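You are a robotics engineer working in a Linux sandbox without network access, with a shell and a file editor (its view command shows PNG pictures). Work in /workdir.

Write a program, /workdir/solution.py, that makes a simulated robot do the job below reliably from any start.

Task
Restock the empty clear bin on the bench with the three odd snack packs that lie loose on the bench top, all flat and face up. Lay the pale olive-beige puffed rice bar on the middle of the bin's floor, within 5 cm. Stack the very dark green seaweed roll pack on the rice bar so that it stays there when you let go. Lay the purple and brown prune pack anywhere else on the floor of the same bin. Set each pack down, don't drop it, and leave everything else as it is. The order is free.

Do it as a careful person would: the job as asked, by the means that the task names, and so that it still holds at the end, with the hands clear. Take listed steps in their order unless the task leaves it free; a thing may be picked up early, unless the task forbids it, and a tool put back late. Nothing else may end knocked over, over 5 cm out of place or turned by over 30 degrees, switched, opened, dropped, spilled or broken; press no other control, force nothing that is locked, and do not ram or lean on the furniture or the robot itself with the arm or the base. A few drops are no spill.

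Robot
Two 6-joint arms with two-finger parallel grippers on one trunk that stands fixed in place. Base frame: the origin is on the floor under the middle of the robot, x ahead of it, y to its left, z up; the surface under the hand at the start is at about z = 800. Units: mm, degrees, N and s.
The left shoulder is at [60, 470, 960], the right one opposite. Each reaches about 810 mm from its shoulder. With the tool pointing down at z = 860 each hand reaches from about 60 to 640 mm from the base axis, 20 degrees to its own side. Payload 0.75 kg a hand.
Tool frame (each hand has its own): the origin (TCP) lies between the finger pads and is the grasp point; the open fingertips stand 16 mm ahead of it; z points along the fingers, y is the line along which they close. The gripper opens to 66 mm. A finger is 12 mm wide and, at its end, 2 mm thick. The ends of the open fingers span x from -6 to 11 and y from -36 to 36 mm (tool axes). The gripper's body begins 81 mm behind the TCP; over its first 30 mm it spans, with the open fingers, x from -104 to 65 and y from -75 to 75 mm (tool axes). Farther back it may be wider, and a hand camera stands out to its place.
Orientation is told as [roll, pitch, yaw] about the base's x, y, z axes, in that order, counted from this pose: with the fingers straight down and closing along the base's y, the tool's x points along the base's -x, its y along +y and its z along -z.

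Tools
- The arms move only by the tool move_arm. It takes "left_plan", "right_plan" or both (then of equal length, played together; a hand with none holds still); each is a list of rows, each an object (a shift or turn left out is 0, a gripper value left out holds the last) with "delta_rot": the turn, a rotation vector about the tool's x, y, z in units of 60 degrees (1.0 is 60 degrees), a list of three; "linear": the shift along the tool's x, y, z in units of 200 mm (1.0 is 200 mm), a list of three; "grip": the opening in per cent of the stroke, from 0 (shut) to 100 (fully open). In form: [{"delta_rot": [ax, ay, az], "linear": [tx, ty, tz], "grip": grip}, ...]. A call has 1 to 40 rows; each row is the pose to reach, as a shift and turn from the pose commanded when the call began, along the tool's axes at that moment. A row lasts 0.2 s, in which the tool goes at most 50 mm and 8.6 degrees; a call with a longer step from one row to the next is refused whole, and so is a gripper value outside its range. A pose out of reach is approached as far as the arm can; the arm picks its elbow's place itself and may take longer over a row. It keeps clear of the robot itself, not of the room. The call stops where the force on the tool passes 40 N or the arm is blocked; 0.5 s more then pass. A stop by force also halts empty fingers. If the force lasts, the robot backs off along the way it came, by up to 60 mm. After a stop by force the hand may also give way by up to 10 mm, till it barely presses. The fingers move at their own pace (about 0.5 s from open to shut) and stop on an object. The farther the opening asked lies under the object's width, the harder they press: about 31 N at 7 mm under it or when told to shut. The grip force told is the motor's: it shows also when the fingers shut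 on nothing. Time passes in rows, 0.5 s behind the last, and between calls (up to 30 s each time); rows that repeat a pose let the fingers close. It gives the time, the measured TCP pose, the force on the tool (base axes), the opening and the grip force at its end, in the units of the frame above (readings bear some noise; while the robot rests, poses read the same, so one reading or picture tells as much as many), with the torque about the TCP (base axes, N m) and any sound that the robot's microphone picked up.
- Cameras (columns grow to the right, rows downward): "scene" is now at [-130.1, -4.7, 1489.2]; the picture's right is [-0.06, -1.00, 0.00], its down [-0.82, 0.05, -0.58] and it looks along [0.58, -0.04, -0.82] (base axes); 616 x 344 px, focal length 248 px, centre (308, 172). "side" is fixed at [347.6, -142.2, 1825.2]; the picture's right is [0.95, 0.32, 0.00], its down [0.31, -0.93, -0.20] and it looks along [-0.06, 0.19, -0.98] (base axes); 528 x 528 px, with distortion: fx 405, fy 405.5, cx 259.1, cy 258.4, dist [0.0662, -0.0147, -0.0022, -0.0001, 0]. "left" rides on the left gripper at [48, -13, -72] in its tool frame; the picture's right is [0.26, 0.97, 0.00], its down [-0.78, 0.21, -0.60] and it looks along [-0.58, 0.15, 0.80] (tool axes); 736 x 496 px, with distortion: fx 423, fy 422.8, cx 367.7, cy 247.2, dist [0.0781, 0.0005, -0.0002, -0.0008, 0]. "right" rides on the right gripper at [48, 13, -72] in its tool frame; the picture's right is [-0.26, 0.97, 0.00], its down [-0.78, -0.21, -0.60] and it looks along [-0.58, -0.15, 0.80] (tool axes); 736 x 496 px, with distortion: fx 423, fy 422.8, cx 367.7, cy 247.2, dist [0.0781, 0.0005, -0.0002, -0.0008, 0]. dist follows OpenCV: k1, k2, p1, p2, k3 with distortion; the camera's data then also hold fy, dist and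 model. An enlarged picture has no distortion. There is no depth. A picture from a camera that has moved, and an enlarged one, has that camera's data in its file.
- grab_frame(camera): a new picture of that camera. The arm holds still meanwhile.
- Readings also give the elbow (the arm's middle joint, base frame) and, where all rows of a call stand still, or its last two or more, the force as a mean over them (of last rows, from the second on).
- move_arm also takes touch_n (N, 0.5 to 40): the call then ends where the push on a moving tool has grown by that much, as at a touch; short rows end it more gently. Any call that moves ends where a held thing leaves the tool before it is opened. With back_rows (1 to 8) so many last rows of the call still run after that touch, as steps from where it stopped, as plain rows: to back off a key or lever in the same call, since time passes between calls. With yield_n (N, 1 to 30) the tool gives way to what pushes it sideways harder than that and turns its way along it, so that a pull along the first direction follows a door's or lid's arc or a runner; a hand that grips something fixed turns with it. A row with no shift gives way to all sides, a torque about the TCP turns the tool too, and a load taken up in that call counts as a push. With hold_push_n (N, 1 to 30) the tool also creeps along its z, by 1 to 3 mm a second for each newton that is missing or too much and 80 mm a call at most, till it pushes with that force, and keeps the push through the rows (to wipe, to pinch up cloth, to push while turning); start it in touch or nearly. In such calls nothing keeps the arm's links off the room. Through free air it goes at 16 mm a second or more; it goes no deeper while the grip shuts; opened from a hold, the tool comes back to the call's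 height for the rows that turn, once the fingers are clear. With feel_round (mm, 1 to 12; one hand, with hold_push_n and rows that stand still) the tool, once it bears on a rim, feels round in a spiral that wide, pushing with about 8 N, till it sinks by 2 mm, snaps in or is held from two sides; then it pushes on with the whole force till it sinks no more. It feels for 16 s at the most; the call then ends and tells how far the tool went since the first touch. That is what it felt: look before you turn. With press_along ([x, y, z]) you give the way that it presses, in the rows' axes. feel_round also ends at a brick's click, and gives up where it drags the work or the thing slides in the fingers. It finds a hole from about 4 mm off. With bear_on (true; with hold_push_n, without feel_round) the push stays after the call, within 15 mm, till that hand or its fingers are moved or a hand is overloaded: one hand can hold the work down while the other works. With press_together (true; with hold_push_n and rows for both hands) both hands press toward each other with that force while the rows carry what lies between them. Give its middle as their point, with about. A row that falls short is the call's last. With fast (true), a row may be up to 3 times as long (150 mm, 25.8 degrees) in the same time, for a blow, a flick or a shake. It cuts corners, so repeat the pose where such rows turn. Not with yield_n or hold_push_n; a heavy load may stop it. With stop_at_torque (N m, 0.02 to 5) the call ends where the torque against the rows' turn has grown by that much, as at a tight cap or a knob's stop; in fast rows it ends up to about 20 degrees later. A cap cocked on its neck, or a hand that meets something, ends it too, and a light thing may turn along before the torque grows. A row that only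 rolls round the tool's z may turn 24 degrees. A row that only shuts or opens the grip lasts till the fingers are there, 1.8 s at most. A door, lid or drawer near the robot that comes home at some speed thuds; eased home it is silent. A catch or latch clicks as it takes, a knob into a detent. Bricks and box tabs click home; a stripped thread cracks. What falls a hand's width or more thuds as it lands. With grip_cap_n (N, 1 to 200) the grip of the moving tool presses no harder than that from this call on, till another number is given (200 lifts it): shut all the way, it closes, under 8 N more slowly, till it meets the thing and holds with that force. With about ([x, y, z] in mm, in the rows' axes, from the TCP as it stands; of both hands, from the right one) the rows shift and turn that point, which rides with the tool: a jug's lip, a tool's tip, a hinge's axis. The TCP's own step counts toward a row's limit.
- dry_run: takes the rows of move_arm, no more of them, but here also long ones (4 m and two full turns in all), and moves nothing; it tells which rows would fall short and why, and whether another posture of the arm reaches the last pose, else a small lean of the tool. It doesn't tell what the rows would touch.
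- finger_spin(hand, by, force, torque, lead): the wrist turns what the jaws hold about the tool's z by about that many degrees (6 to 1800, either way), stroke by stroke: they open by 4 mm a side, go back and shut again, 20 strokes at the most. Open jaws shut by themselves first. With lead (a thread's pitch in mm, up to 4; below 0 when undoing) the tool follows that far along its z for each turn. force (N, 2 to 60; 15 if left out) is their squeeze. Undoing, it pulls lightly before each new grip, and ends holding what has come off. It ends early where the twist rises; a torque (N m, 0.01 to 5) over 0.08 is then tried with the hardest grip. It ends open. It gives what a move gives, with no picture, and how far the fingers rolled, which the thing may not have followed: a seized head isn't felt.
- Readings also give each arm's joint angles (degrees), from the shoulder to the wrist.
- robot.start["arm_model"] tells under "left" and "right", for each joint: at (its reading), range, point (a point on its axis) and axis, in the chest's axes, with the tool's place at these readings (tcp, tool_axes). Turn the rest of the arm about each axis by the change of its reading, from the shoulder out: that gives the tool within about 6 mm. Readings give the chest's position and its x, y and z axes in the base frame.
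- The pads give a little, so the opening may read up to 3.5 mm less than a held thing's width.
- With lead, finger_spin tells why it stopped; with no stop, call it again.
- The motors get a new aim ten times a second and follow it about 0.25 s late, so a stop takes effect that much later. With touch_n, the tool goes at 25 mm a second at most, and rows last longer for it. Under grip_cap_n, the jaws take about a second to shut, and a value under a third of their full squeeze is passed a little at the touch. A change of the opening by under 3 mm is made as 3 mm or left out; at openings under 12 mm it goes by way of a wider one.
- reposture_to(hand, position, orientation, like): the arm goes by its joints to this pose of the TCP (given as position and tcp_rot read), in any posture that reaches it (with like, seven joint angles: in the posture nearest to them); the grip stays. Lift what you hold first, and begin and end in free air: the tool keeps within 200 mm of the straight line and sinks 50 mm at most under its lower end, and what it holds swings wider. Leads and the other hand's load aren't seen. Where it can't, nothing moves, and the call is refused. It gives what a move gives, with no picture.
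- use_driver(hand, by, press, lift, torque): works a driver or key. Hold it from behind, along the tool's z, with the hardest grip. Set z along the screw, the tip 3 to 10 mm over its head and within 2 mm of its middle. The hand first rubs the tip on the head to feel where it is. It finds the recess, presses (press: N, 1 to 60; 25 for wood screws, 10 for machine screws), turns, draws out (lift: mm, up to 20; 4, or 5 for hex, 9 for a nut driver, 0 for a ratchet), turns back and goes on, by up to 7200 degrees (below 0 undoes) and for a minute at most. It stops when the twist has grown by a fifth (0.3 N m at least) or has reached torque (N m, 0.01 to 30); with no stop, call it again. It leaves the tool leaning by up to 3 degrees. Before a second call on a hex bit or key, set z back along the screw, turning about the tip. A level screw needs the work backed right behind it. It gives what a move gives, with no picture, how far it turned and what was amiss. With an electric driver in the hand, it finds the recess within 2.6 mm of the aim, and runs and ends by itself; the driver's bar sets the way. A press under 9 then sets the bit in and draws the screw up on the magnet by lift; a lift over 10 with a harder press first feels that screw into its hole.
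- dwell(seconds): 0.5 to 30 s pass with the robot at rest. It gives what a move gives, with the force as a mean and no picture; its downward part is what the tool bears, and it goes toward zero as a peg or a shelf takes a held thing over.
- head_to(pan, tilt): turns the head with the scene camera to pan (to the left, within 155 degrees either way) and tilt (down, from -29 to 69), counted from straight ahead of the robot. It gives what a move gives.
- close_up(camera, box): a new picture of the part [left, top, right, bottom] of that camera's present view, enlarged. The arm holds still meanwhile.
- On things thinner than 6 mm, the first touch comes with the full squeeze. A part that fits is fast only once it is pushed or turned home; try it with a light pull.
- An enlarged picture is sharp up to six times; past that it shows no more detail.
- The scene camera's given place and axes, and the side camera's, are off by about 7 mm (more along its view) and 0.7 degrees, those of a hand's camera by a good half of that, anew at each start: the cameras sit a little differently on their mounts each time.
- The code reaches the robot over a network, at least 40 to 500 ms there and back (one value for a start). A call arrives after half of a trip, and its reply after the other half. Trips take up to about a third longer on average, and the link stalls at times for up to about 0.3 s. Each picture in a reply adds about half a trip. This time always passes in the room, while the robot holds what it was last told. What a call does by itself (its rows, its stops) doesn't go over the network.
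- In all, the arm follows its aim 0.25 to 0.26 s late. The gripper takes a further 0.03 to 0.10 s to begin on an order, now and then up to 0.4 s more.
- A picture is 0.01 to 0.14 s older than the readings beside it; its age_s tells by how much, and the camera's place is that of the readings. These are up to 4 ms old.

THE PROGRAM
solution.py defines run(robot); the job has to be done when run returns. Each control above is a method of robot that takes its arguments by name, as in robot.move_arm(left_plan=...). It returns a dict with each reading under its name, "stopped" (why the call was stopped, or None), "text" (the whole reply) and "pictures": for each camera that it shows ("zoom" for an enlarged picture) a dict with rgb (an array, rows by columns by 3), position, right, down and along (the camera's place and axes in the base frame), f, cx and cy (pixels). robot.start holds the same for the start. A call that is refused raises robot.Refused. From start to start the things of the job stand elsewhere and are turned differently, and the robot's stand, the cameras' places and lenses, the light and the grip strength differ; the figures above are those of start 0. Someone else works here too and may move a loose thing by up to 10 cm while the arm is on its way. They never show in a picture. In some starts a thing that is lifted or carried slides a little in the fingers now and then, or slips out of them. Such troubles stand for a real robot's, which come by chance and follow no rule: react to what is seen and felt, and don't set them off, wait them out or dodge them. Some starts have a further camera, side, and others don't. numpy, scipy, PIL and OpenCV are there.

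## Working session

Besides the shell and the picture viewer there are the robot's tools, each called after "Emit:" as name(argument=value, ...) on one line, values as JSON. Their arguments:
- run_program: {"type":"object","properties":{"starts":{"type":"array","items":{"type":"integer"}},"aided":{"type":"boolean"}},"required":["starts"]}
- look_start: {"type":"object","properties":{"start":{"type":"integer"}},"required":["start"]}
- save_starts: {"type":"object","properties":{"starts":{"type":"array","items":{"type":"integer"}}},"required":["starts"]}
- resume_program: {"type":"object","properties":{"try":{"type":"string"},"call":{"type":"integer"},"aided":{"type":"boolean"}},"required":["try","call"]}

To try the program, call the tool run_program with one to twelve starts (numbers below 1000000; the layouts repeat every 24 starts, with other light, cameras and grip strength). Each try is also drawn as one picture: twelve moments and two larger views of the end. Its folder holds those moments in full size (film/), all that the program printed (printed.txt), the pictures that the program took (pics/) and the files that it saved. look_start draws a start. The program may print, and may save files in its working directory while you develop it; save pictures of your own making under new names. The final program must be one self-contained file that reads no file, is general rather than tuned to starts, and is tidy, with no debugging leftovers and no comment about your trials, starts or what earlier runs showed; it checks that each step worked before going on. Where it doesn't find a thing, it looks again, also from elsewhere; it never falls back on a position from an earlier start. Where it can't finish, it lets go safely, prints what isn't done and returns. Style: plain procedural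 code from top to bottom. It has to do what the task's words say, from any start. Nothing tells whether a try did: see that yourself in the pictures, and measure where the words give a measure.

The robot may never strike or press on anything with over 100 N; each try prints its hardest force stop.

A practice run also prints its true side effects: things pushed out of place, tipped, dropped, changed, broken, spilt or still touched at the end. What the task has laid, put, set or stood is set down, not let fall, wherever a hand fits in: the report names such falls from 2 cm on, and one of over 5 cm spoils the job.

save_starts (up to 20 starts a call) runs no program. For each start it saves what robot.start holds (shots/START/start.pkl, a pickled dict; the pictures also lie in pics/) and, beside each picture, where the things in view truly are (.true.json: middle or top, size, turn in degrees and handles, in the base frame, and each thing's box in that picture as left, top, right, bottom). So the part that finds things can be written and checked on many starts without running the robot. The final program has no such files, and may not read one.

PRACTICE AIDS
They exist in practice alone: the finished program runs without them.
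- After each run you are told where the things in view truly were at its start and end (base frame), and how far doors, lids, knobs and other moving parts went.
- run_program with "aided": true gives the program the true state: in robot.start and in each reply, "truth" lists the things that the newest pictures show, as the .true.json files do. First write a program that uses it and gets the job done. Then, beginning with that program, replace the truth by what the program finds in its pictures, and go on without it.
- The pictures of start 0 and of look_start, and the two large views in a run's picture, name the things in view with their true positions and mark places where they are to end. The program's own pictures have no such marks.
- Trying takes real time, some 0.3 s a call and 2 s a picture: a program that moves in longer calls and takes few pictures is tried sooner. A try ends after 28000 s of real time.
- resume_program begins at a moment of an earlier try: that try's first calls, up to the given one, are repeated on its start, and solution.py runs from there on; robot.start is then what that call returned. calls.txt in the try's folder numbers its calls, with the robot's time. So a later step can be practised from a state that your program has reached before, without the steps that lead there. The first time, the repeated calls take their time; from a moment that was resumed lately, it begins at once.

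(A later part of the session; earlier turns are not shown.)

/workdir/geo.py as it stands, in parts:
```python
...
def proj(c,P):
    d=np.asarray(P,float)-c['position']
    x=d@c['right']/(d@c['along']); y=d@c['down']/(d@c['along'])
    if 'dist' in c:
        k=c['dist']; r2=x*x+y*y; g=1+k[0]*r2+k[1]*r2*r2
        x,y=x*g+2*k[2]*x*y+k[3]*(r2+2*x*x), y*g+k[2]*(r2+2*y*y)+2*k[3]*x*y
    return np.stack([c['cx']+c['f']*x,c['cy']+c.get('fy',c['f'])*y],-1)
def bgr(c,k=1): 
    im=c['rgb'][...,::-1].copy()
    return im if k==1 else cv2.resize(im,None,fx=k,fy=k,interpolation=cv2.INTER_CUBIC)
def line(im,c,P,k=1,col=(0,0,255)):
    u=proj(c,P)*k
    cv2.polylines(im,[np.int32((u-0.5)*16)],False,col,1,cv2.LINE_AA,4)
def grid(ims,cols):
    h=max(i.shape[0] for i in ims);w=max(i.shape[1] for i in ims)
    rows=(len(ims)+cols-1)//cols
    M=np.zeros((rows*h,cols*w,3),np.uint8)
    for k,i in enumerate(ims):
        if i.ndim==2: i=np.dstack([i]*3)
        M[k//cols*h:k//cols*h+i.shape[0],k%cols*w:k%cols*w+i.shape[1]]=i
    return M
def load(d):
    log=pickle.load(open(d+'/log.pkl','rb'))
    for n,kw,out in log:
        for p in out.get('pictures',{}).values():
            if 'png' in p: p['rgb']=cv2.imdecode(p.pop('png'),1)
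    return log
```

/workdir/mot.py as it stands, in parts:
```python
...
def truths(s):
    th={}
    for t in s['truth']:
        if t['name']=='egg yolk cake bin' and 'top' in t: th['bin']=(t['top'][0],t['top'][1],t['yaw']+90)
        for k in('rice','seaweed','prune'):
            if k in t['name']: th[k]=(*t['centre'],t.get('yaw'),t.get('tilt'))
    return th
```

View /workdir/my/a.png

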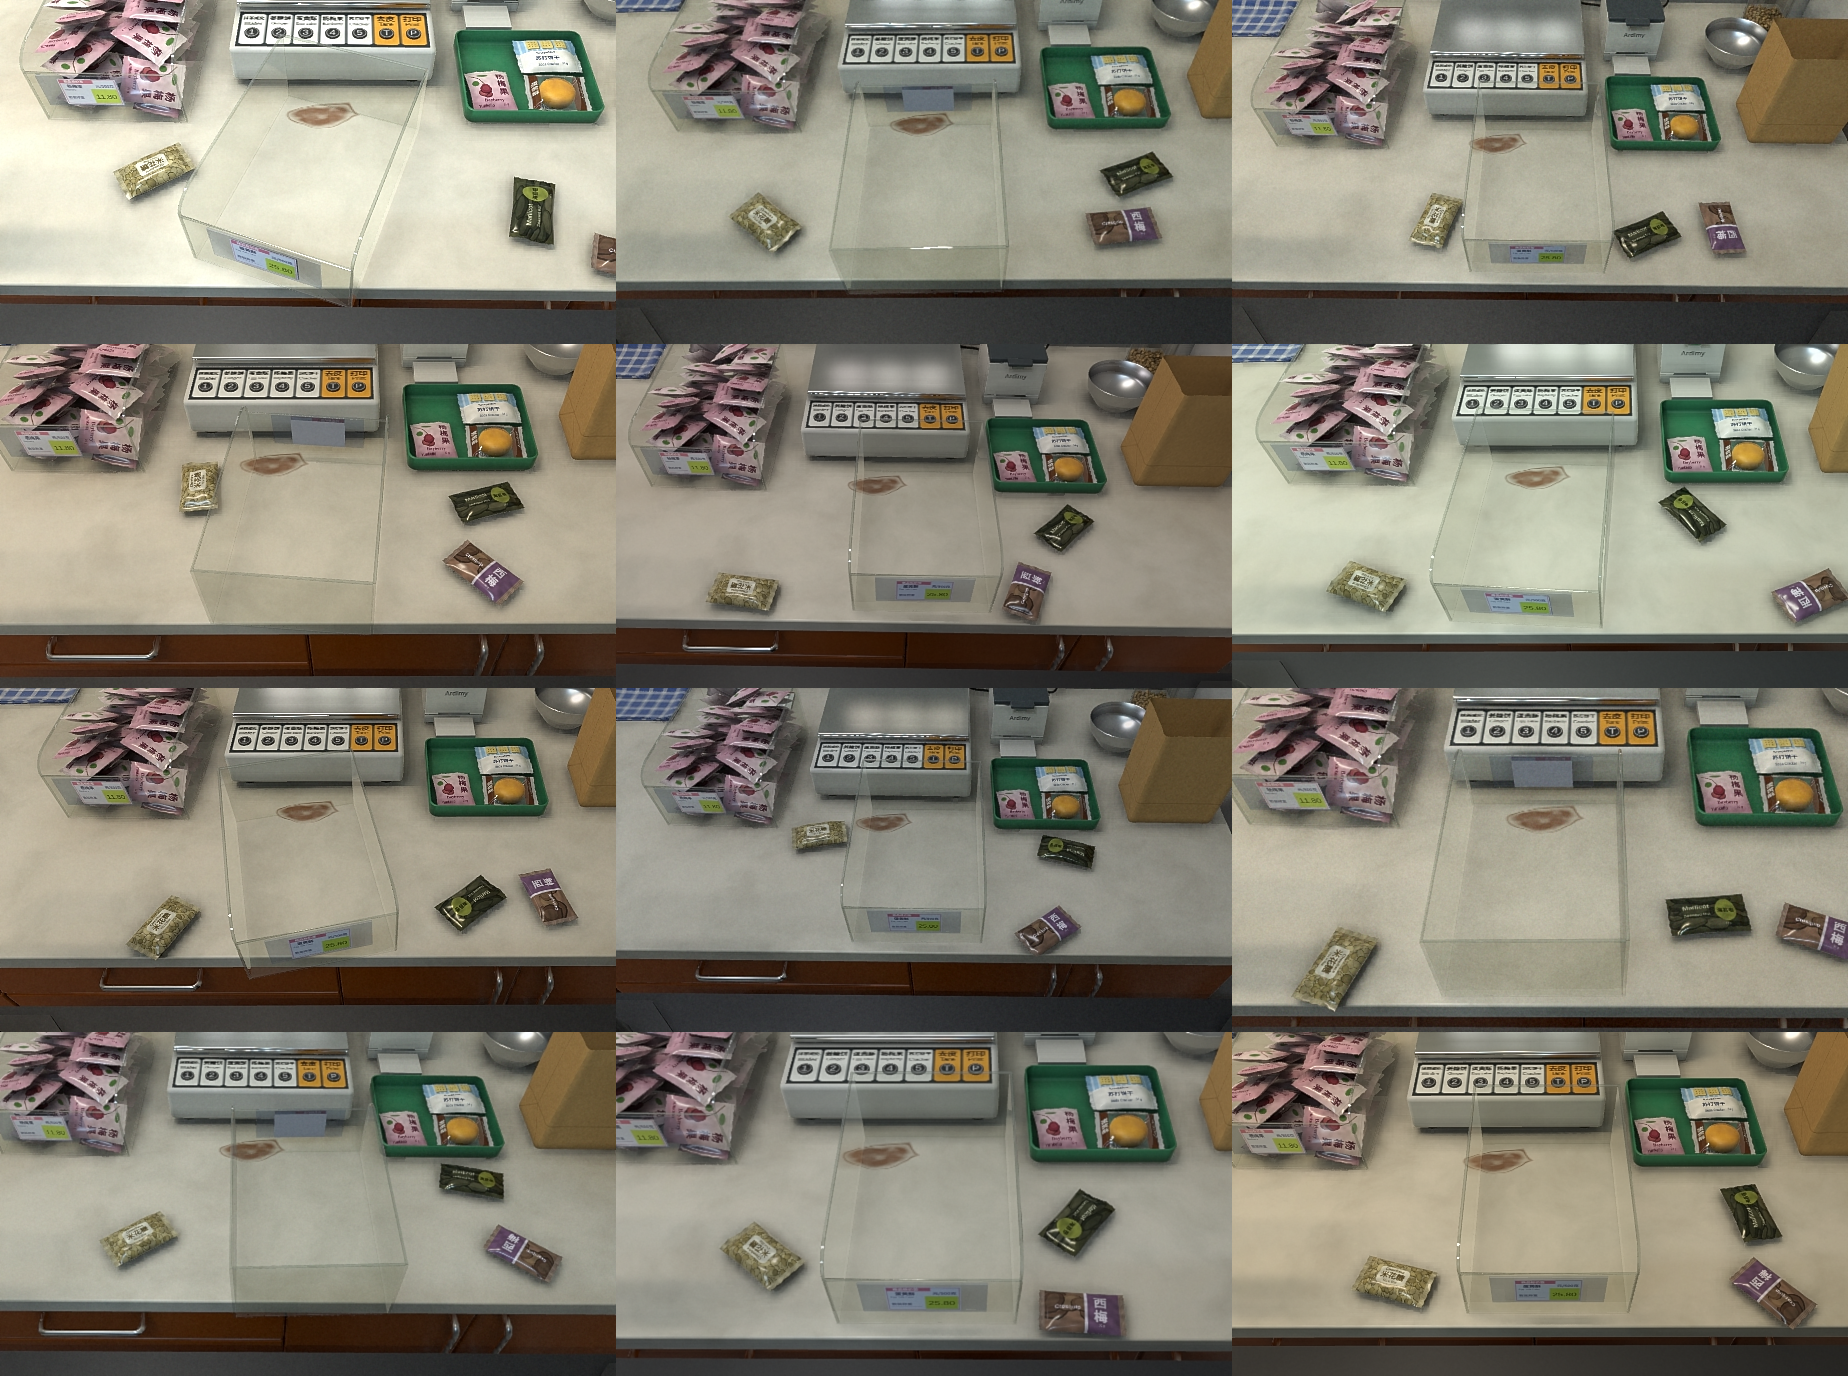

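View /workdir/my/b.png

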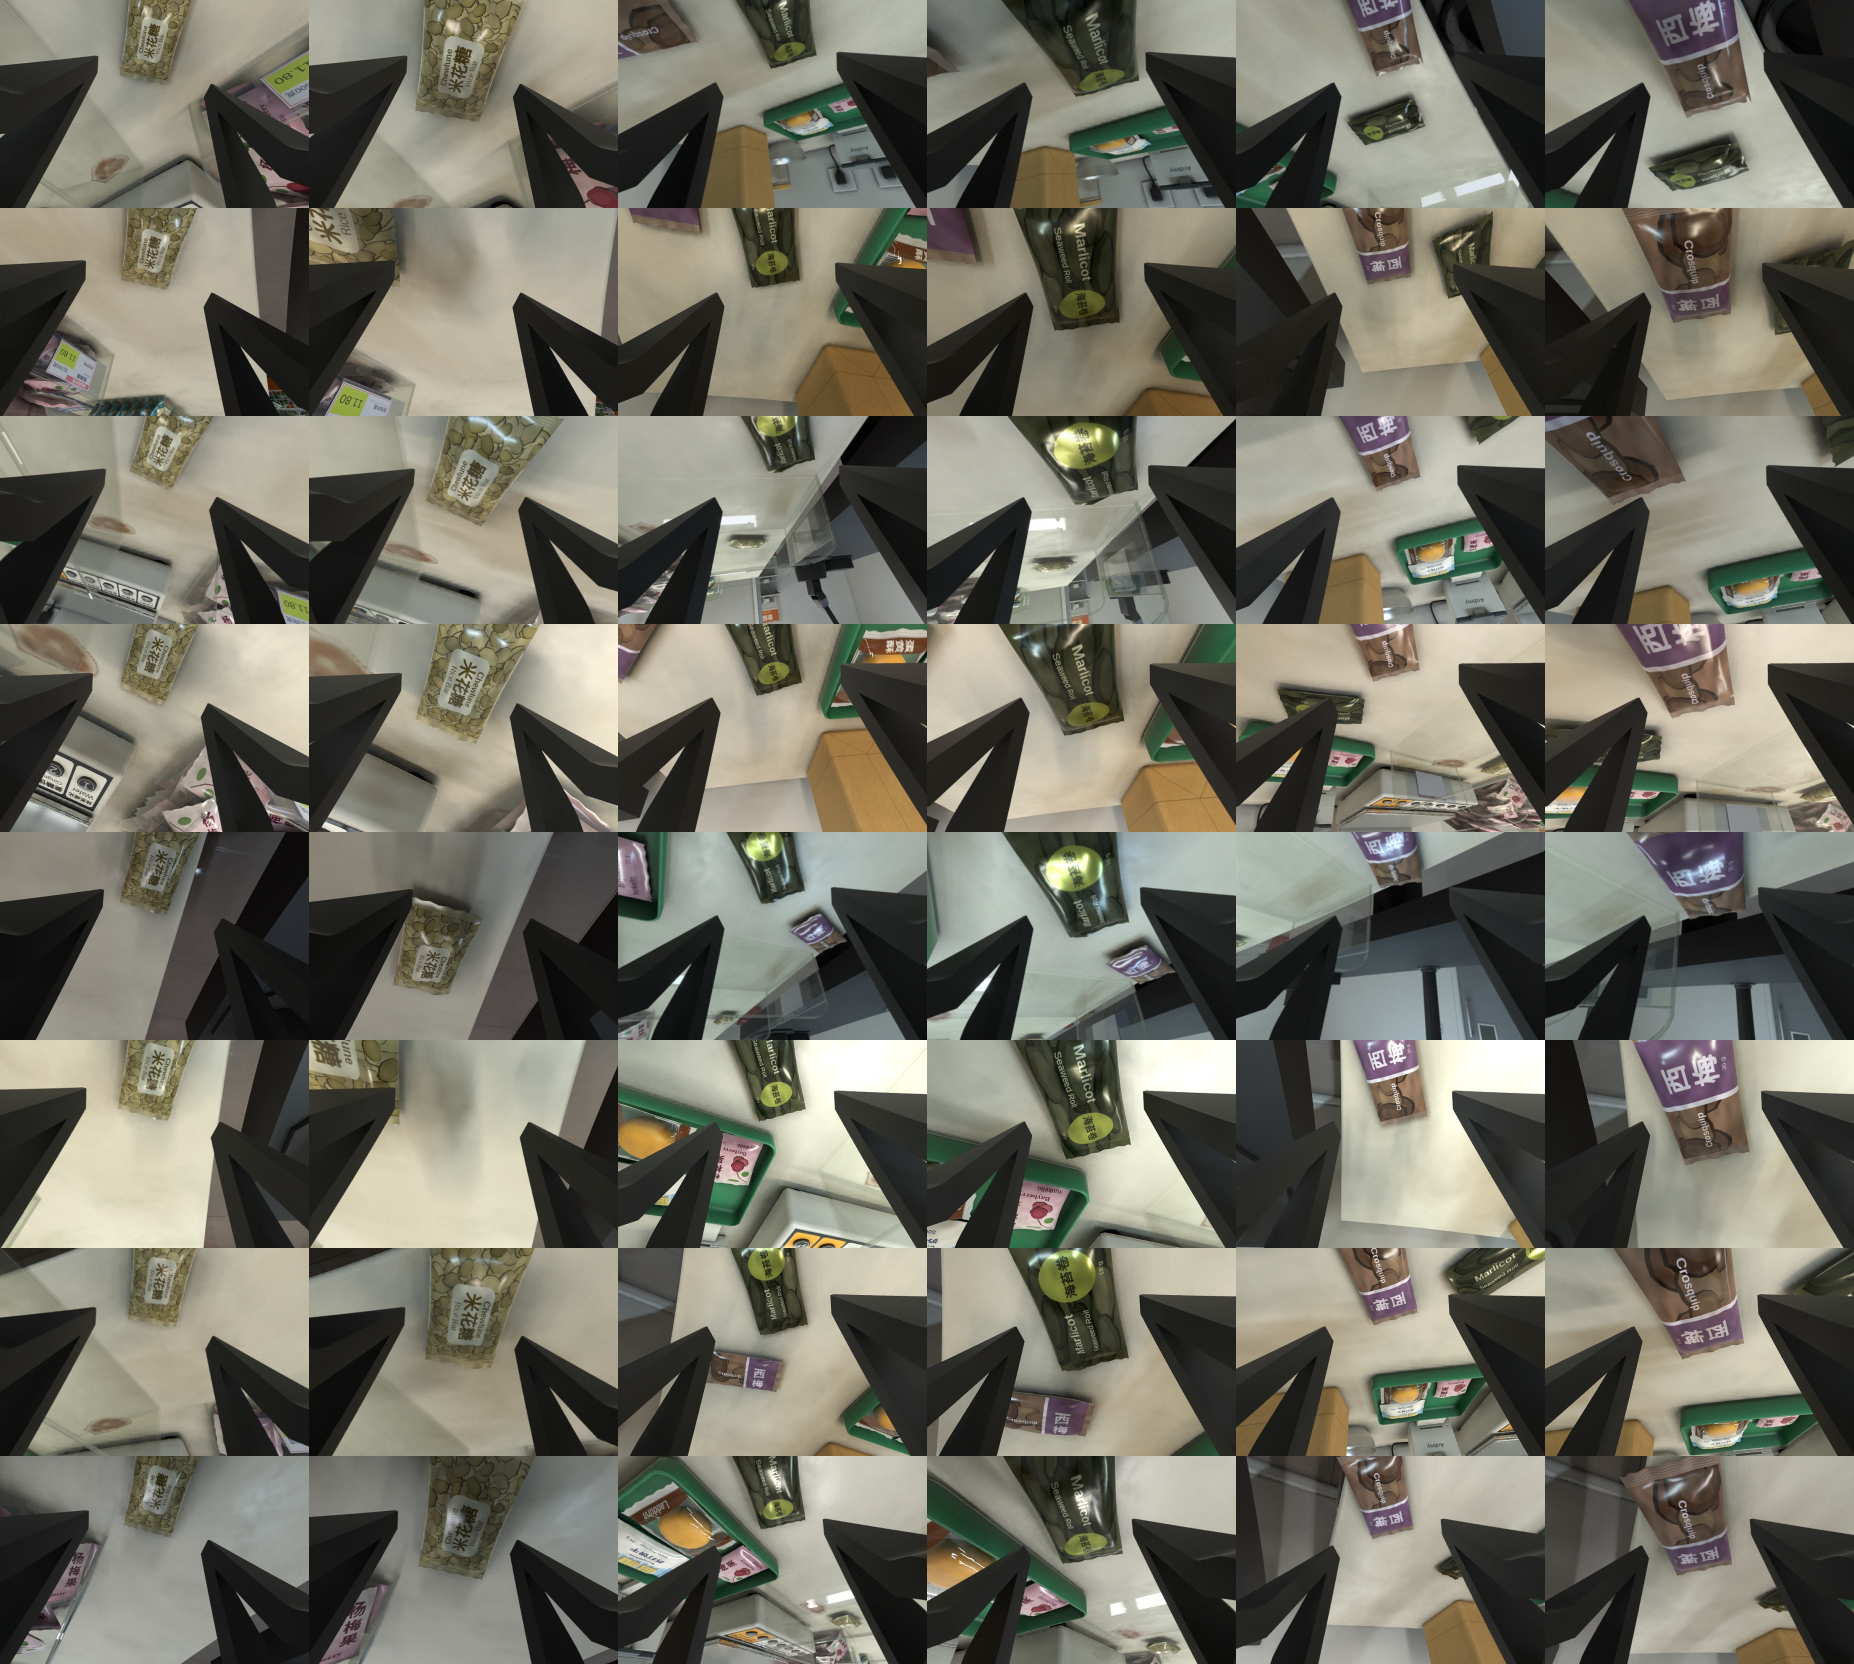

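```bash
cd /workdir; cat > data.py <<'E'
from geo import *
import glob,os
from mot import truths
def dataset():
    if os.path.exists('my/ds.pkl'): return pickle.load(open('my/ds.pkl','rb'))
    D={}
    for s in (19,3,8,13,20,23,7,2,10,14,18,22):
        log=load(f'runs/007_start{s}'); d=dict(start=log[0][2],T=truths(log[0][2]),zoom=[],hand=[],six={}); names=iter(('rice','seaweed','prune')); last=None
        for n,kw,out in log[1:]:
            if n=='grab_frame' and kw['camera']=='scene': d['scene']=out['pictures']['scene']
            elif n=='close_up':
                if len(d['zoom'])<3: d['zoom'].append(out['pictures']['zoom'])
                else: name=next(names); d['six'][name]=(out['pictures']['zoom'],truths(out).get(name))
            elif n=='grab_frame':
                h=kw['camera']; d['hand'].append(dict(name=name,hand=h,pic=out['pictures'][h],T=truths(out) if 'truth' in out else {},read={k:v for k,v in {**last,**out}.items() if k.startswith(h)}))
            if 'left_position' in out: last=out
        del d['start']['pictures']
        D[s]=d
    pickle.dump(D,open('my/ds.pkl','wb')); return D
E
cat > t2.py <<'E'
from data import *
D=dataset()
def rect(c,p,z,k=2.5,L=75,W=50):
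    a=np.radians(p[3]); u,v=np.meshgrid(np.arange(-L,L,1/k),np.arange(W,-W,-1/k))
    P=np.stack([p[0]+u*np.cos(a)-v*np.sin(a),p[1]+u*np.sin(a)+v*np.cos(a),0*u+z],-1)
    q=(proj(c,P)-0.5).astype(np.float32)
    return cv2.remap(bgr(c),q[...,0],q[...,1],cv2.INTER_LINEAR)
ims=[]
for name in ('rice','seaweed','prune'):
  for s in (19,3,8,13,2):
    c,t=D[s]['six'][name]; ims.append(rect(c,t,t[2]))
cv2.imwrite('my/a.png',grid(ims,5))
ims=[bgr(D[s]['hand'][i]['pic'])[:340,130:620] for s,i in((3,2),(3,5),(3,8),(20,1),(20,5),(20,8),(10,2),(10,5),(10,8))]
cv2.imwrite('my/b.png',grid(ims,3))
print(D[3]['hand'][0]['read'], {k:v for k,v in D[3]['hand'][0]['pic'].items() if k!='rgb'}, D[3]['hand'][0]['T'])
print([(s,round(D[s]['scene']['f']),round(D[s]['hand'][0]['pic']['f']),D[s]['hand'][0]['pic']['rgb'].shape) for s in D])
E
python t2.py
```

```text
{'left_position': [296.1, 282.4, 928.1], 'left_tcp_rot': [-1.0, -14.5, 52.2], 'left_ft_force': [0.8, -1.6, 5.3], 'left_mean force': [0.39, -1.2, 6.19], 'left_ft_torque': [0.26, 0.32, 0.15], 'left_grip_width': 65.9, 'left_finger_force': 0.1, 'left_joint angles': [48.0, -4.0, 0.0, 122.2, -16.0, 64.3, 107.3], 'left_elbow': [85.9, 441.0, 1262.9]} {'position': array([264.4, 224.5, 986.6]), 'right': array([-0.913 ,  0.4003, -0.078 ]), 'down': array([0.2004, 0.6068, 0.7692]), 'along': array([ 0.3552,  0.6866, -0.6343]), 'f': 423.0, 'cx': 367.7, 'cy': 247.2, 'fy': 422.8, 'dist': array([ 0.0781,  0.0005, -0.0002, -0.0008,  0.    ]), 'model': 'radial', 'age_s': 0.029} {'rice': (312.0, 306.0, 814.0, -128.0, 0), 'bin': (359.0, 62.0, 181.0), 'seaweed': (402.0, -272.0, 811.0, -68.0, 0), 'prune': (303.0, -233.0, 811.0, -84.0, 0)}
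[(19, 263, 423, (496, 736, 3)), (3, 230, 423, (496, 736, 3)), (8, 207, 423, (496, 736, 3)), (13, 253, 423, (496, 736, 3)), (20, 218, 423, (496, 736, 3)), (23, 236, 423, (496, 736, 3)), (7, 232, 423, (496, 736, 3)), (2, 210, 423, (496, 736, 3)), (10, 277, 423, (496, 736, 3)), (14, 244, 423, (496, 736, 3)), (18, 271, 423, (496, 736, 3)), (22, 249, 423, (496, 736, 3))]
```

View /workdir/my/a.png

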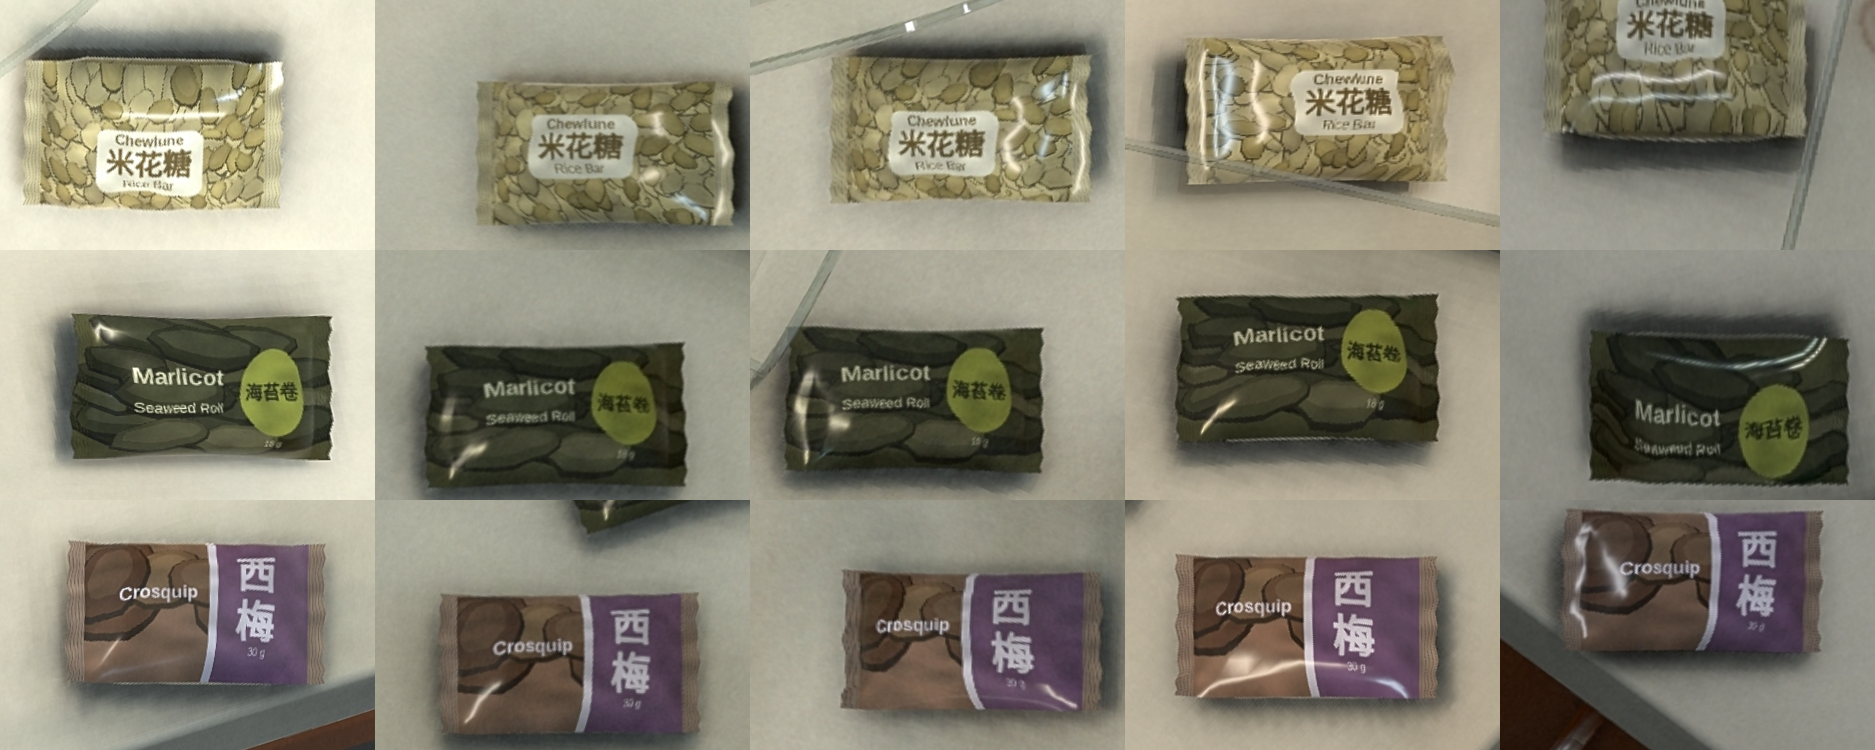

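View /workdir/my/b.png

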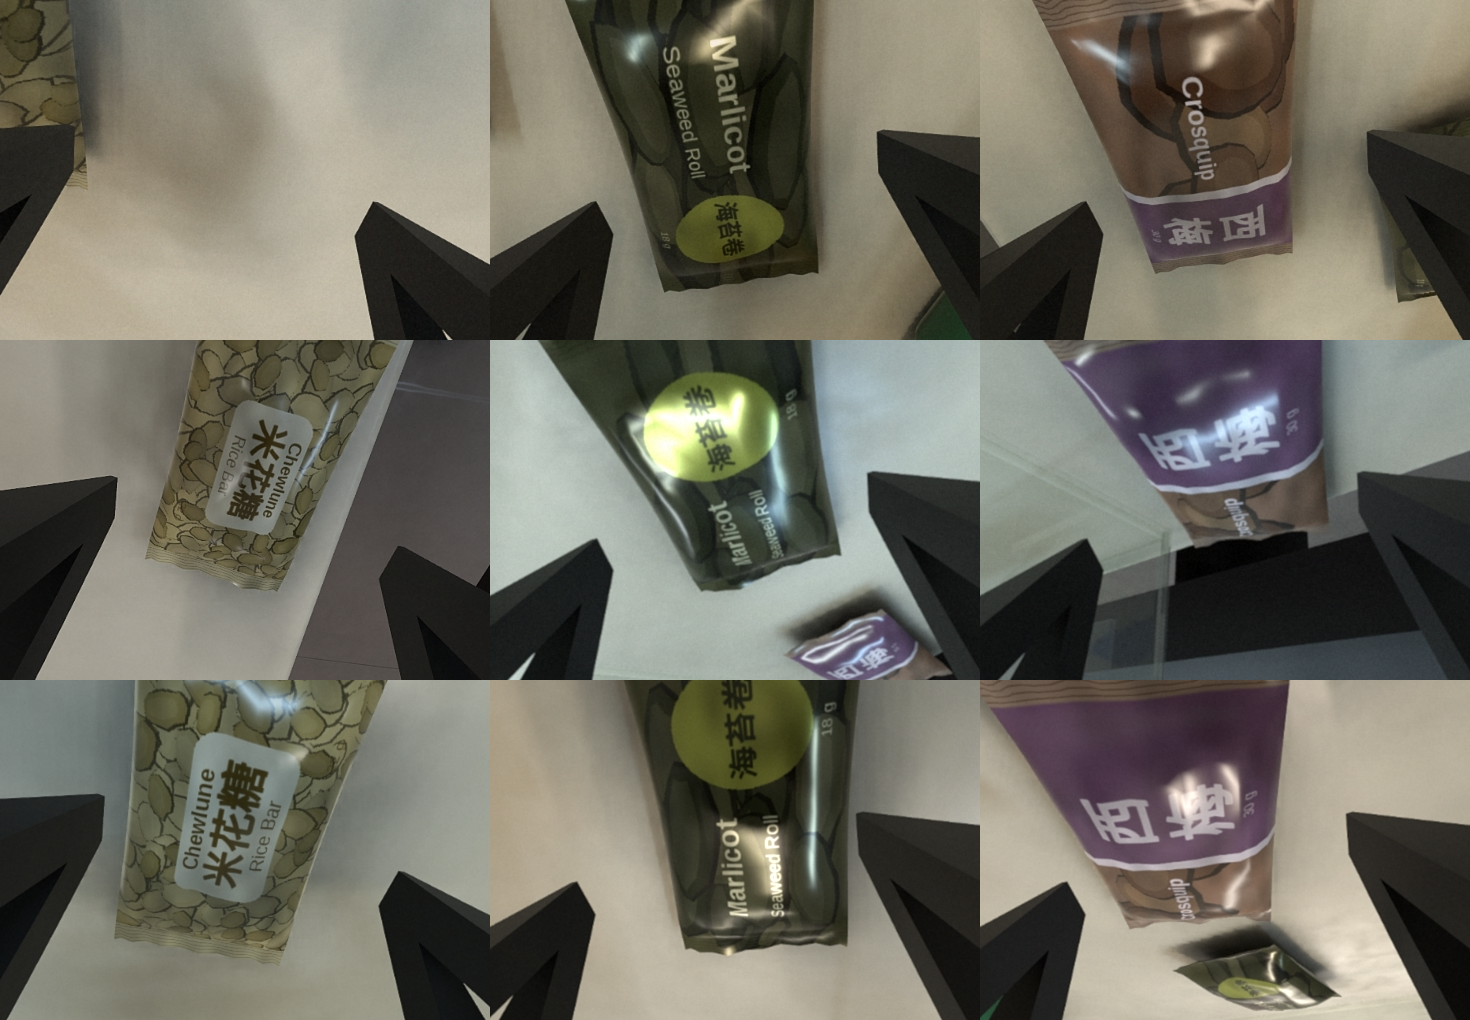

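```bash
cd /workdir; cat > t3.py <<'E'
from data import *
D=dataset()
ims=[]
for s in (19,3,13):
  for h in('left','right'):
    pics=[x['pic'] for x in D[s]['hand'] if x['hand']==h]
    im=np.median([bgr(p) for p in pics],0) if 0 else bgr(pics[0])
    im=(255*(im/255.)**0.5).astype(np.uint8)
    x=[x for x in D[s]['hand'] if x['hand']==h][0]
    R=rot(x['read'][h+'_tcp_rot']);p=np.array(x['read'][h+'_position'])
    c=x['pic']; print(h,((c['position']-p)@R).round(1),(c['right']@R).round(3),(c['down']@R).round(3),(c['along']@R).round(3))
    for sg in(1,-1):
        P=np.array([(-14,33*sg,-20),(-6,33*sg,16),(6,33*sg,16),(6,36*sg,16),(15,47*sg,-20)])
        line(im,c,P@R.T+p)
    ims.append(im)
cv2.imwrite('my/a.png',grid(ims,2))
E
python t3.py
```

```text
left [ 48.9 -12.2 -73. ] [0.256 0.967 0.003] [-0.774  0.207 -0.598] [-0.579  0.151  0.801]
right [ 48.5  13.7 -71.8] [-0.255  0.967  0.002] [-0.776 -0.203 -0.597] [-0.577 -0.154  0.802]
left [ 48.5 -11.7 -72.8] [ 0.255  0.967 -0.002] [-0.776  0.203 -0.598] [-0.577  0.154  0.802]
right [ 49.7  12.2 -71.6] [-0.256  0.967  0.002] [-0.777 -0.204 -0.596] [-0.576 -0.154  0.803]
left [ 47.7 -13.  -72.8] [0.256 0.967 0.   ] [-0.775  0.206 -0.598] [-0.578  0.153  0.802]
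right [ 48.1  13.7 -71.5] [-0.257  0.967 -0.001] [-0.775 -0.206 -0.597] [-0.577 -0.153  0.802]
```

View /workdir/my/a.png

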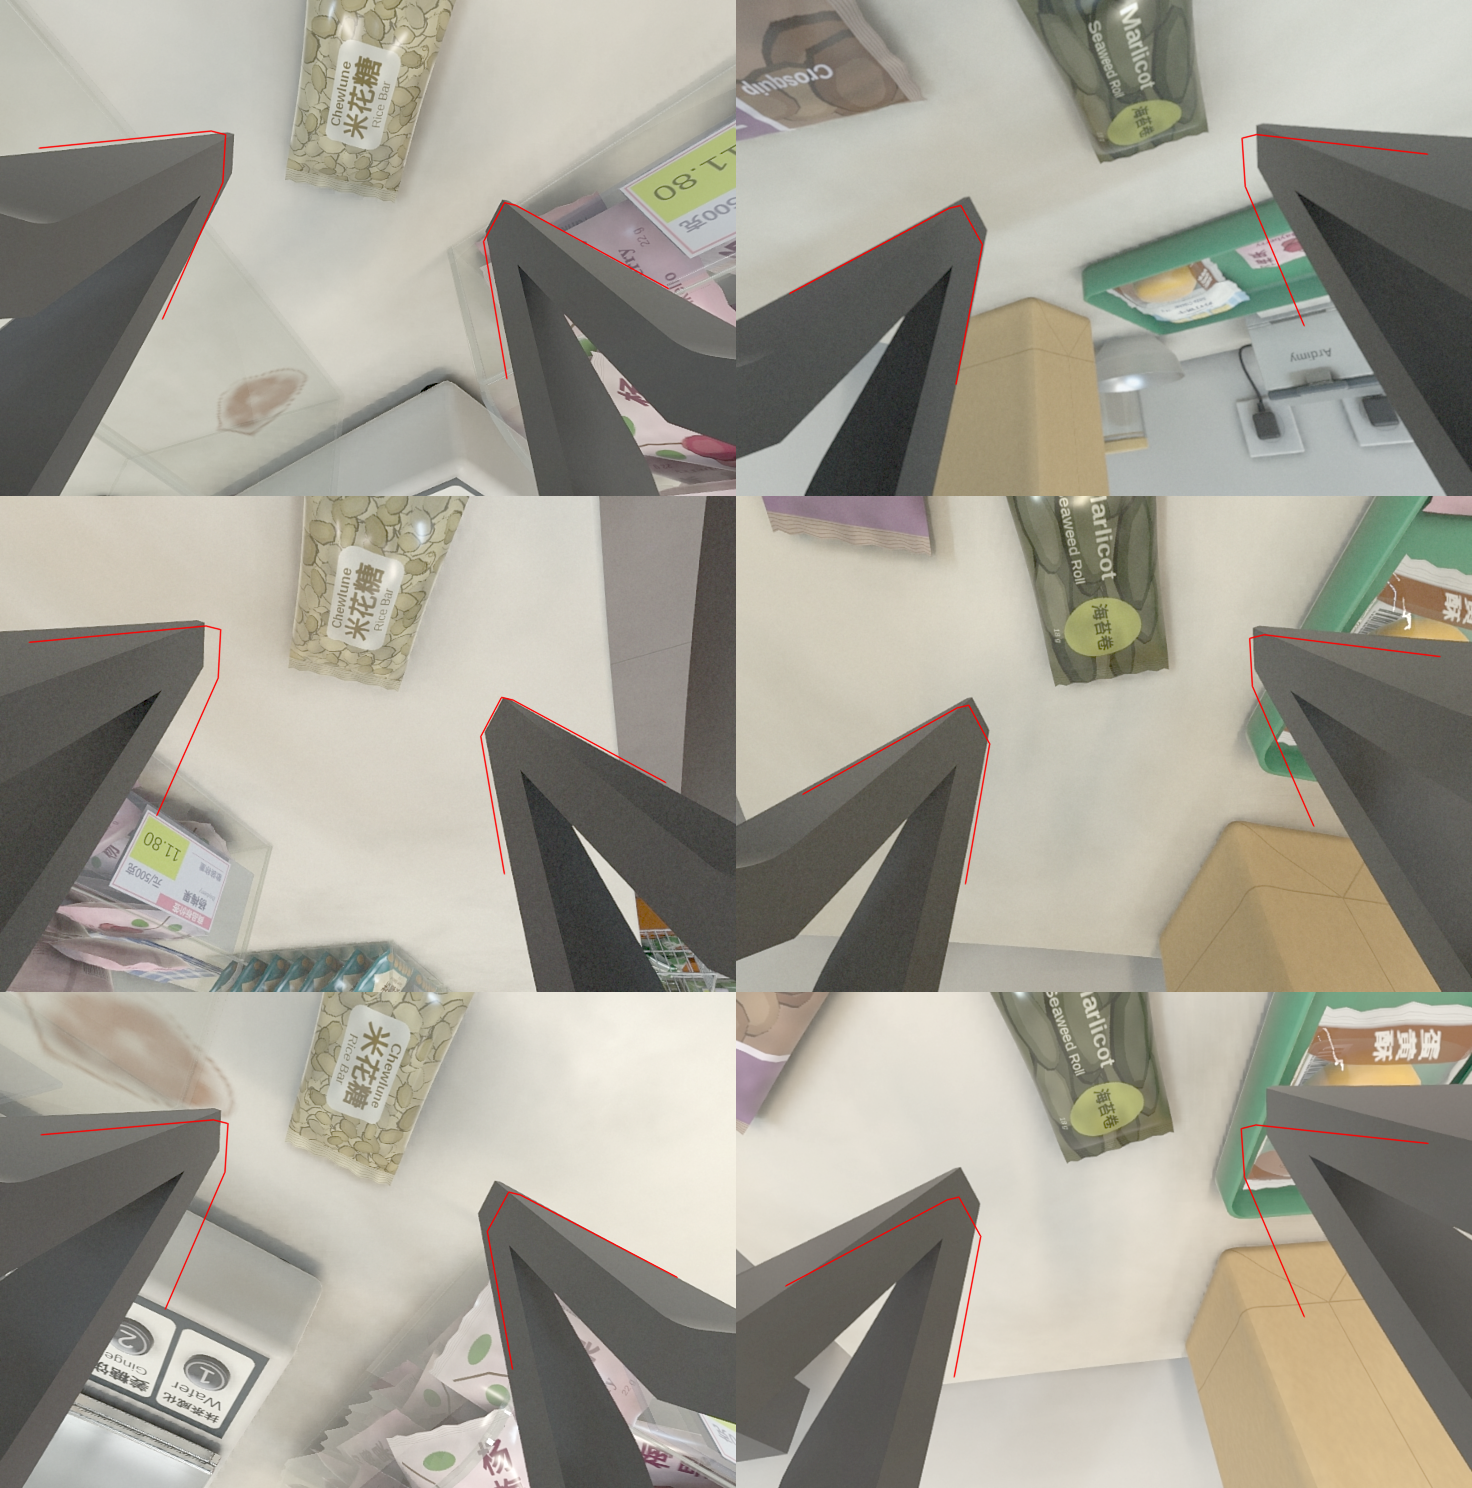

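```bash
cd /workdir; cat > t4.py <<'E'
from data import *
log=load('runs/007_start13')
for n,kw,out in log:
    if n=='grab_frame' and kw['camera']!='scene':
        h=kw['camera'];print(list(out.keys())); break
D=dataset()
for s in (19,3,13):
  for x in D[s]['hand'][:6]:
    h=x['hand'];R=rot(x['read'][h+'_tcp_rot']);p=np.array(x['read'][h+'_position']);c=x['pic']
    print(s,h,((c['position']-p)@R).round(1),end=' ')
  print()
  st=load(f'runs/007_start{s}')[0][2]
  for h in('left','right'):
    R=rot(st[h+'_tcp_rot']);p=np.array(st[h+'_position']);c=st['pictures'][h]; print('  start',((c['position']-p)@R).round(1),(c['right']@R).round(3),(c['along']@R).round(3))
E
python t4.py
```

```text
['stopped', 'text', 'taken', 'truth', 'pictures']
19 left [ 48.9 -12.2 -73. ] 19 left [ 48.7 -12.1 -72.8] 19 left [ 48.8 -12.2 -72.9] 19 right [ 48.5  13.7 -71.8] 19 right [ 48.4  13.9 -71.8] 19 right [ 48.3  13.9 -71.5] 
  start [ 48.2 -12.  -72.9] [0.255 0.967 0.003] [-0.577  0.15   0.803]
  start [ 47.9  13.9 -71.8] [-0.258  0.966  0.002] [-0.576 -0.156  0.802]
3 left [ 48.5 -11.7 -72.8] 3 left [ 48.7 -12.3 -72.5] 3 left [ 48.3 -12.1 -73. ] 3 right [ 49.7  12.2 -71.6] 3 right [ 49.3  12.1 -71.7] 3 right [ 49.5  12.1 -71.6] 
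  start [ 49.1 -12.4 -73. ] [ 0.256  0.967 -0.001] [-0.576  0.154  0.803]
  start [ 49.5  13.7 -71.6] [-0.256  0.967 -0.001] [-0.576 -0.151  0.804]
13 left [ 47.7 -13.  -72.8] 13 left [ 47.5 -13.2 -72.7] 13 left [ 47.7 -13.2 -72.6] 13 right [ 48.1  13.7 -71.5] 13 right [ 47.4  13.7 -71.6] 13 right [ 47.8  13.5 -71.6] 
  start [ 47.5 -12.7 -73. ] [0.255 0.967 0.   ] [-0.577  0.152  0.802]
  start [ 47.2  12.4 -71.6] [-0.256  0.967 -0.001] [-0.577 -0.152  0.802]
```

```bash
cd /workdir; cat > vis.py <<'E'
import cv2
import numpy as np
from scipy import ndimage
from scipy.spatial.transform import Rotation

BENCH_Z = 800.0
PACK_SIZE = {'rice': (104, 58, 28), 'seaweed': (104, 58, 22), 'prune': (104, 56, 22)}


def turn(axis, degrees):
    return Rotation.from_euler(axis, degrees, degrees=True).as_matrix()


def project(cam, points):
    """Pixel places (column, row) of points of the base frame."""
    d = np.asarray(points, float) - cam['position']
    depth = np.maximum(d @ cam['along'], 1.0)
    x, y = d @ cam['right'] / depth, d @ cam['down'] / depth
    k1, k2, p1, p2 = cam.get('dist', np.zeros(5))[:4]
    r2 = np.minimum(x * x + y * y, 4.0)
    gain = 1 + k1 * r2 + k2 * r2 * r2
    x, y = x * gain + 2 * p1 * x * y + p2 * (r2 + 2 * x * x), y * gain + p1 * (r2 + 2 * y * y) + 2 * p2 * x * y
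    return np.stack([cam['cx'] + cam['f'] * x, cam['cy'] + cam.get('fy', cam['f']) * y], -1) - 0.5


def sample(image, pixels):
    return cv2.remap(np.float32(image), np.float32(pixels), None, cv2.INTER_LINEAR)


def tones(cam, blur=1.0):
    """Log brightness, red over green and blue over green; the light only adds a constant to each."""
    r, g, b = np.log(cv2.GaussianBlur(np.float32(cam['rgb']), (0, 0), blur) + 5).transpose(2, 0, 1)
    return np.dstack([(r + g + b) / 3, r - g, b - g])


def polygon_mask(cam, points):
    mask = np.zeros(cam['rgb'].shape[:2], np.uint8)
    cv2.fillConvexPoly(mask, cv2.convexHull(np.int32(project(cam, points).round())), 1)
    return mask


def fit_outline(cam, inside, usable, rim, ahead, pose, start, slack, reach):
    """Moves a rigid outline onto the border of the region 'inside'.

    rim holds, for each place of the outline, the points that may form the silhouette there, and ahead its
    direction. pose is a rotation matrix and a position, held to the pose 'start' within slack (mm, degrees).
    Returns the pose, the share of the visible outline that lies on a border, and the share that is visible."""
    planes = tones(cam) * [1, 3, 3]
    steps = np.arange(-reach - 8, reach + 9)
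    rot, pos = pose
    for spread in (reach / 2, reach / 4, 3, 1.5):
        world = rim @ rot.T + pos
        pixels = project(cam, world)
        along = project(cam, world[:, 0] + ahead @ rot.T) - pixels[:, 0]
        normal = np.c_[-along[:, 1], along[:, 0]] / np.linalg.norm(along, axis=1, keepdims=True)
        outermost = np.arange(len(rim)), np.einsum('nkj,nj->nk', pixels, normal).argmax(1)
        world, pixels = world[outermost], pixels[outermost]
        moved = [world + e for e in np.eye(3)] + [world + np.cross(np.radians(e), world - pos) for e in np.eye(3)]
        slope = np.stack([((project(cam, m) - pixels) * normal).sum(1) for m in moved], 1)
        line = pixels[:, None] + steps[:, None] * normal[:, None]
        seen = ndimage.minimum_filter1d(sample(usable, line), 7) > 0.9
        sharp = np.linalg.norm(np.gradient(sample(planes, line), axis=1), axis=2)
        drop = ndimage.correlate1d(sample(inside, line), np.r_[np.ones(8), 0, -np.ones(8)] / 8)
        border = np.maximum(drop, 0) ** 2 * sharp / (sharp + 0.06) * seen
        off = np.r_[pos - start[1], Rotation.from_matrix(rot @ start[0].T).as_rotvec(degrees=True)]
        change = np.zeros(6)
        for _ in range(8):
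            weight = border * np.exp(-0.5 * ((steps - (slope @ change)[:, None]) / spread) ** 2)
            aim = weight @ steps / (weight.sum(1) + 1e-9)
            trust = weight.sum(1) / (weight.sum(1) + 0.2) / (2 * spread) ** 2
            change = np.linalg.solve(slope.T * trust @ slope + np.diag(1 / np.square(slack)),
                                     slope.T @ (trust * aim) - off / np.square(slack))
        rot, pos = Rotation.from_rotvec(change[3:], degrees=True).as_matrix() @ rot, pos + change[:3]
    shown = seen[:, len(steps) // 2]
    return (rot, pos), (weight.sum(1)[shown] > 0.2).sum() / max(shown.sum(), 1), shown.mean()


def finger_outline(opening, shape=(13.7,6,6,35.5,15,47)):
    """Both fingers' silhouette as the hand's camera sees it, in the tool frame."""
    rim, ahead = [], []
    for side in (1, -1):
        a,b,c,d,e,f=shape
        corners = np.array([(-a, 33, -20), (-b, 33, 16), (c, 33, 16), (c, d, 16), (e, f, -20)]) + [0, opening / 2 - 33, 0]
        corners = (corners * [1, side, 1])[::side]
        for a, b in zip(corners, corners[1:]):
            if np.linalg.norm(b - a) > 5:
                rim += list(np.linspace(a, b, 14)[1:-1])
                ahead += [(a - b) / np.linalg.norm(b - a)] * 12
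    return np.array(rim)[:, None], np.array(ahead)
E
cat > t5.py <<'E'
from data import *
import vis
from scipy.optimize import least_squares
D=dataset()
def fit(x,shape):
    h=x['hand'];R=rot(x['read'][h+'_tcp_rot']);p=np.array(x['read'][h+'_position']);c=x['pic']
    l=vis.tones(c)[...,0]; ins=np.float32(l<np.percentile(l,20)+0.6)
    rim,ah=vis.finger_outline(66,shape)
    return vis.fit_outline(c,ins,np.ones_like(ins),rim,ah,(R,p),(R,p),[4,4,4,.4,.4,.4],45),R,p
shape=(13.7,6,6,35.5,15,47)
ims=[]
for s in D:
    txt=''
    for i,x in enumerate(D[s]['hand']):
        ((R2,p2),q,v),R,p=fit(x,shape)
        if i in(0,2,3,5,8): txt+=f"{x['hand'][0]} {((p2-p)@R).round(1)} {q:.2f} | "
        if i in(0,3) and s in(13,20,2):
            im=(255*(bgr(x['pic'])/255.)**0.5).astype(np.uint8)
            for u in vis.project(x['pic'],vis.finger_outline(66,shape)[0][:,0]@R2.T+p2): cv2.circle(im,np.int32(u.round()),1,(0,0,255),-1)
            ims.append(im[50:420])
    print(s,txt)
cv2.imwrite('my/a.png',grid(ims,2))
E
python t5.py
```

```text
19 l [-0.9  1.   2.2] 0.81 | l [-0.8  1.2  2.1] 0.85 | r [ 2.   2.8 -1.5] 0.85 | r [ 1.8  2.9 -1.4] 0.85 | r [ 1.3  2.4 -1.6] 0.65 | 
3 l [ 2.7 -1.9 -6. ] 0.77 | l [ 2.6 -2.2 -6.1] 0.72 | r [ 1.6  0.8 -0. ] 0.81 | r [ 1.5  0.9 -0.4] 0.88 | r [ 1.2  0.4 -0.6] 0.76 | 
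8 l [0.4 4.3 3.9] 0.89 | l [0.5 4.8 3.7] 0.89 | r [ 3.4  1.6 -2.8] 0.61 | r [ 3.9  2.2 -3.4] 0.72 | r [ 2.9  3.4 -2.9] 0.83 | 
13 l [ 0.7 -2.5  2.3] 0.86 | l [ 0.7 -2.8  2.6] 0.85 | r [4.6 0.2 6.7] 0.68 | r [ 7.   4.3 -3. ] 0.68 | r [ 7.4  2.8 -2.8] 0.65 | 
20 l [ 0.4  3.8 -2.5] 0.57 | l [ 0.7  5.  -2.5] 0.82 | r [-0.1 -0.4  2.3] 0.88 | r [-0.4  0.   2.3] 0.88 | r [0.5 0.  3. ] 0.65 | 
23 l [ 7.9 -1.2 -9.8] 0.70 | l [ 7.4 -0.8 -9.5] 0.75 | r [ 3.8  2.1 -0.3] 0.62 | r [3.5 2.  1. ] 0.69 | r [5.2 0.7 1.7] 0.61 | 
7 l [-0.8  0.9 -2.2] 0.88 | l [-0.8  1.3 -1.8] 0.86 | r [ 6.4  0.2 -1.8] 0.62 | r [ 6.5  0.2 -1.9] 0.68 | r [ 5.5  0.  -2.1] 0.67 | 
2 l [ 0.9 -2.6 -1.3] 0.79 | l [ 1.2 -2.7 -1.2] 0.78 | r [-3.9 -3.5  4.8] 0.74 | r [-4.5 -3.2  5.2] 0.62 | r [-5.7 -4.6  4.7] 0.89 | 
10 l [ 4.8  1.7 -4.4] 0.85 | l [ 5.1  1.8 -4.1] 0.83 | r [ 2.3 -3.  -0.9] 0.86 | r [ 2.1 -3.2 -0.6] 0.86 | r [ 1.9 -3.4 -1.8] 0.88 | 
14 l [ 9.3  1.2 -3.6] 0.81 | l [ 9.2  1.1 -3.7] 0.82 | r [1.  0.6 0.2] 0.68 | r [0.2 1.3 2.6] 0.64 | r [1.5 1.2 0.6] 0.74 | 
18 l [ 5.2 -1.4 -2.2] 0.85 | l [ 5.3 -1.5 -2. ] 0.85 | r [ 3.   2.  -0.4] 0.62 | r [ 3.2  2.4 -1.1] 0.79 | r [ 2.5  0.5 -1. ] 0.69 | 
22 l [  4.9   1.9 -10.2] 0.75 | l [  4.7   2.1 -10.4] 0.79 | r [ 3.4  3.7 -1.6] 0.85 | r [ 3.1  4.  -1.9] 0.82 | r [ 1.9  4.4 -0.7] 0.69 | 
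```

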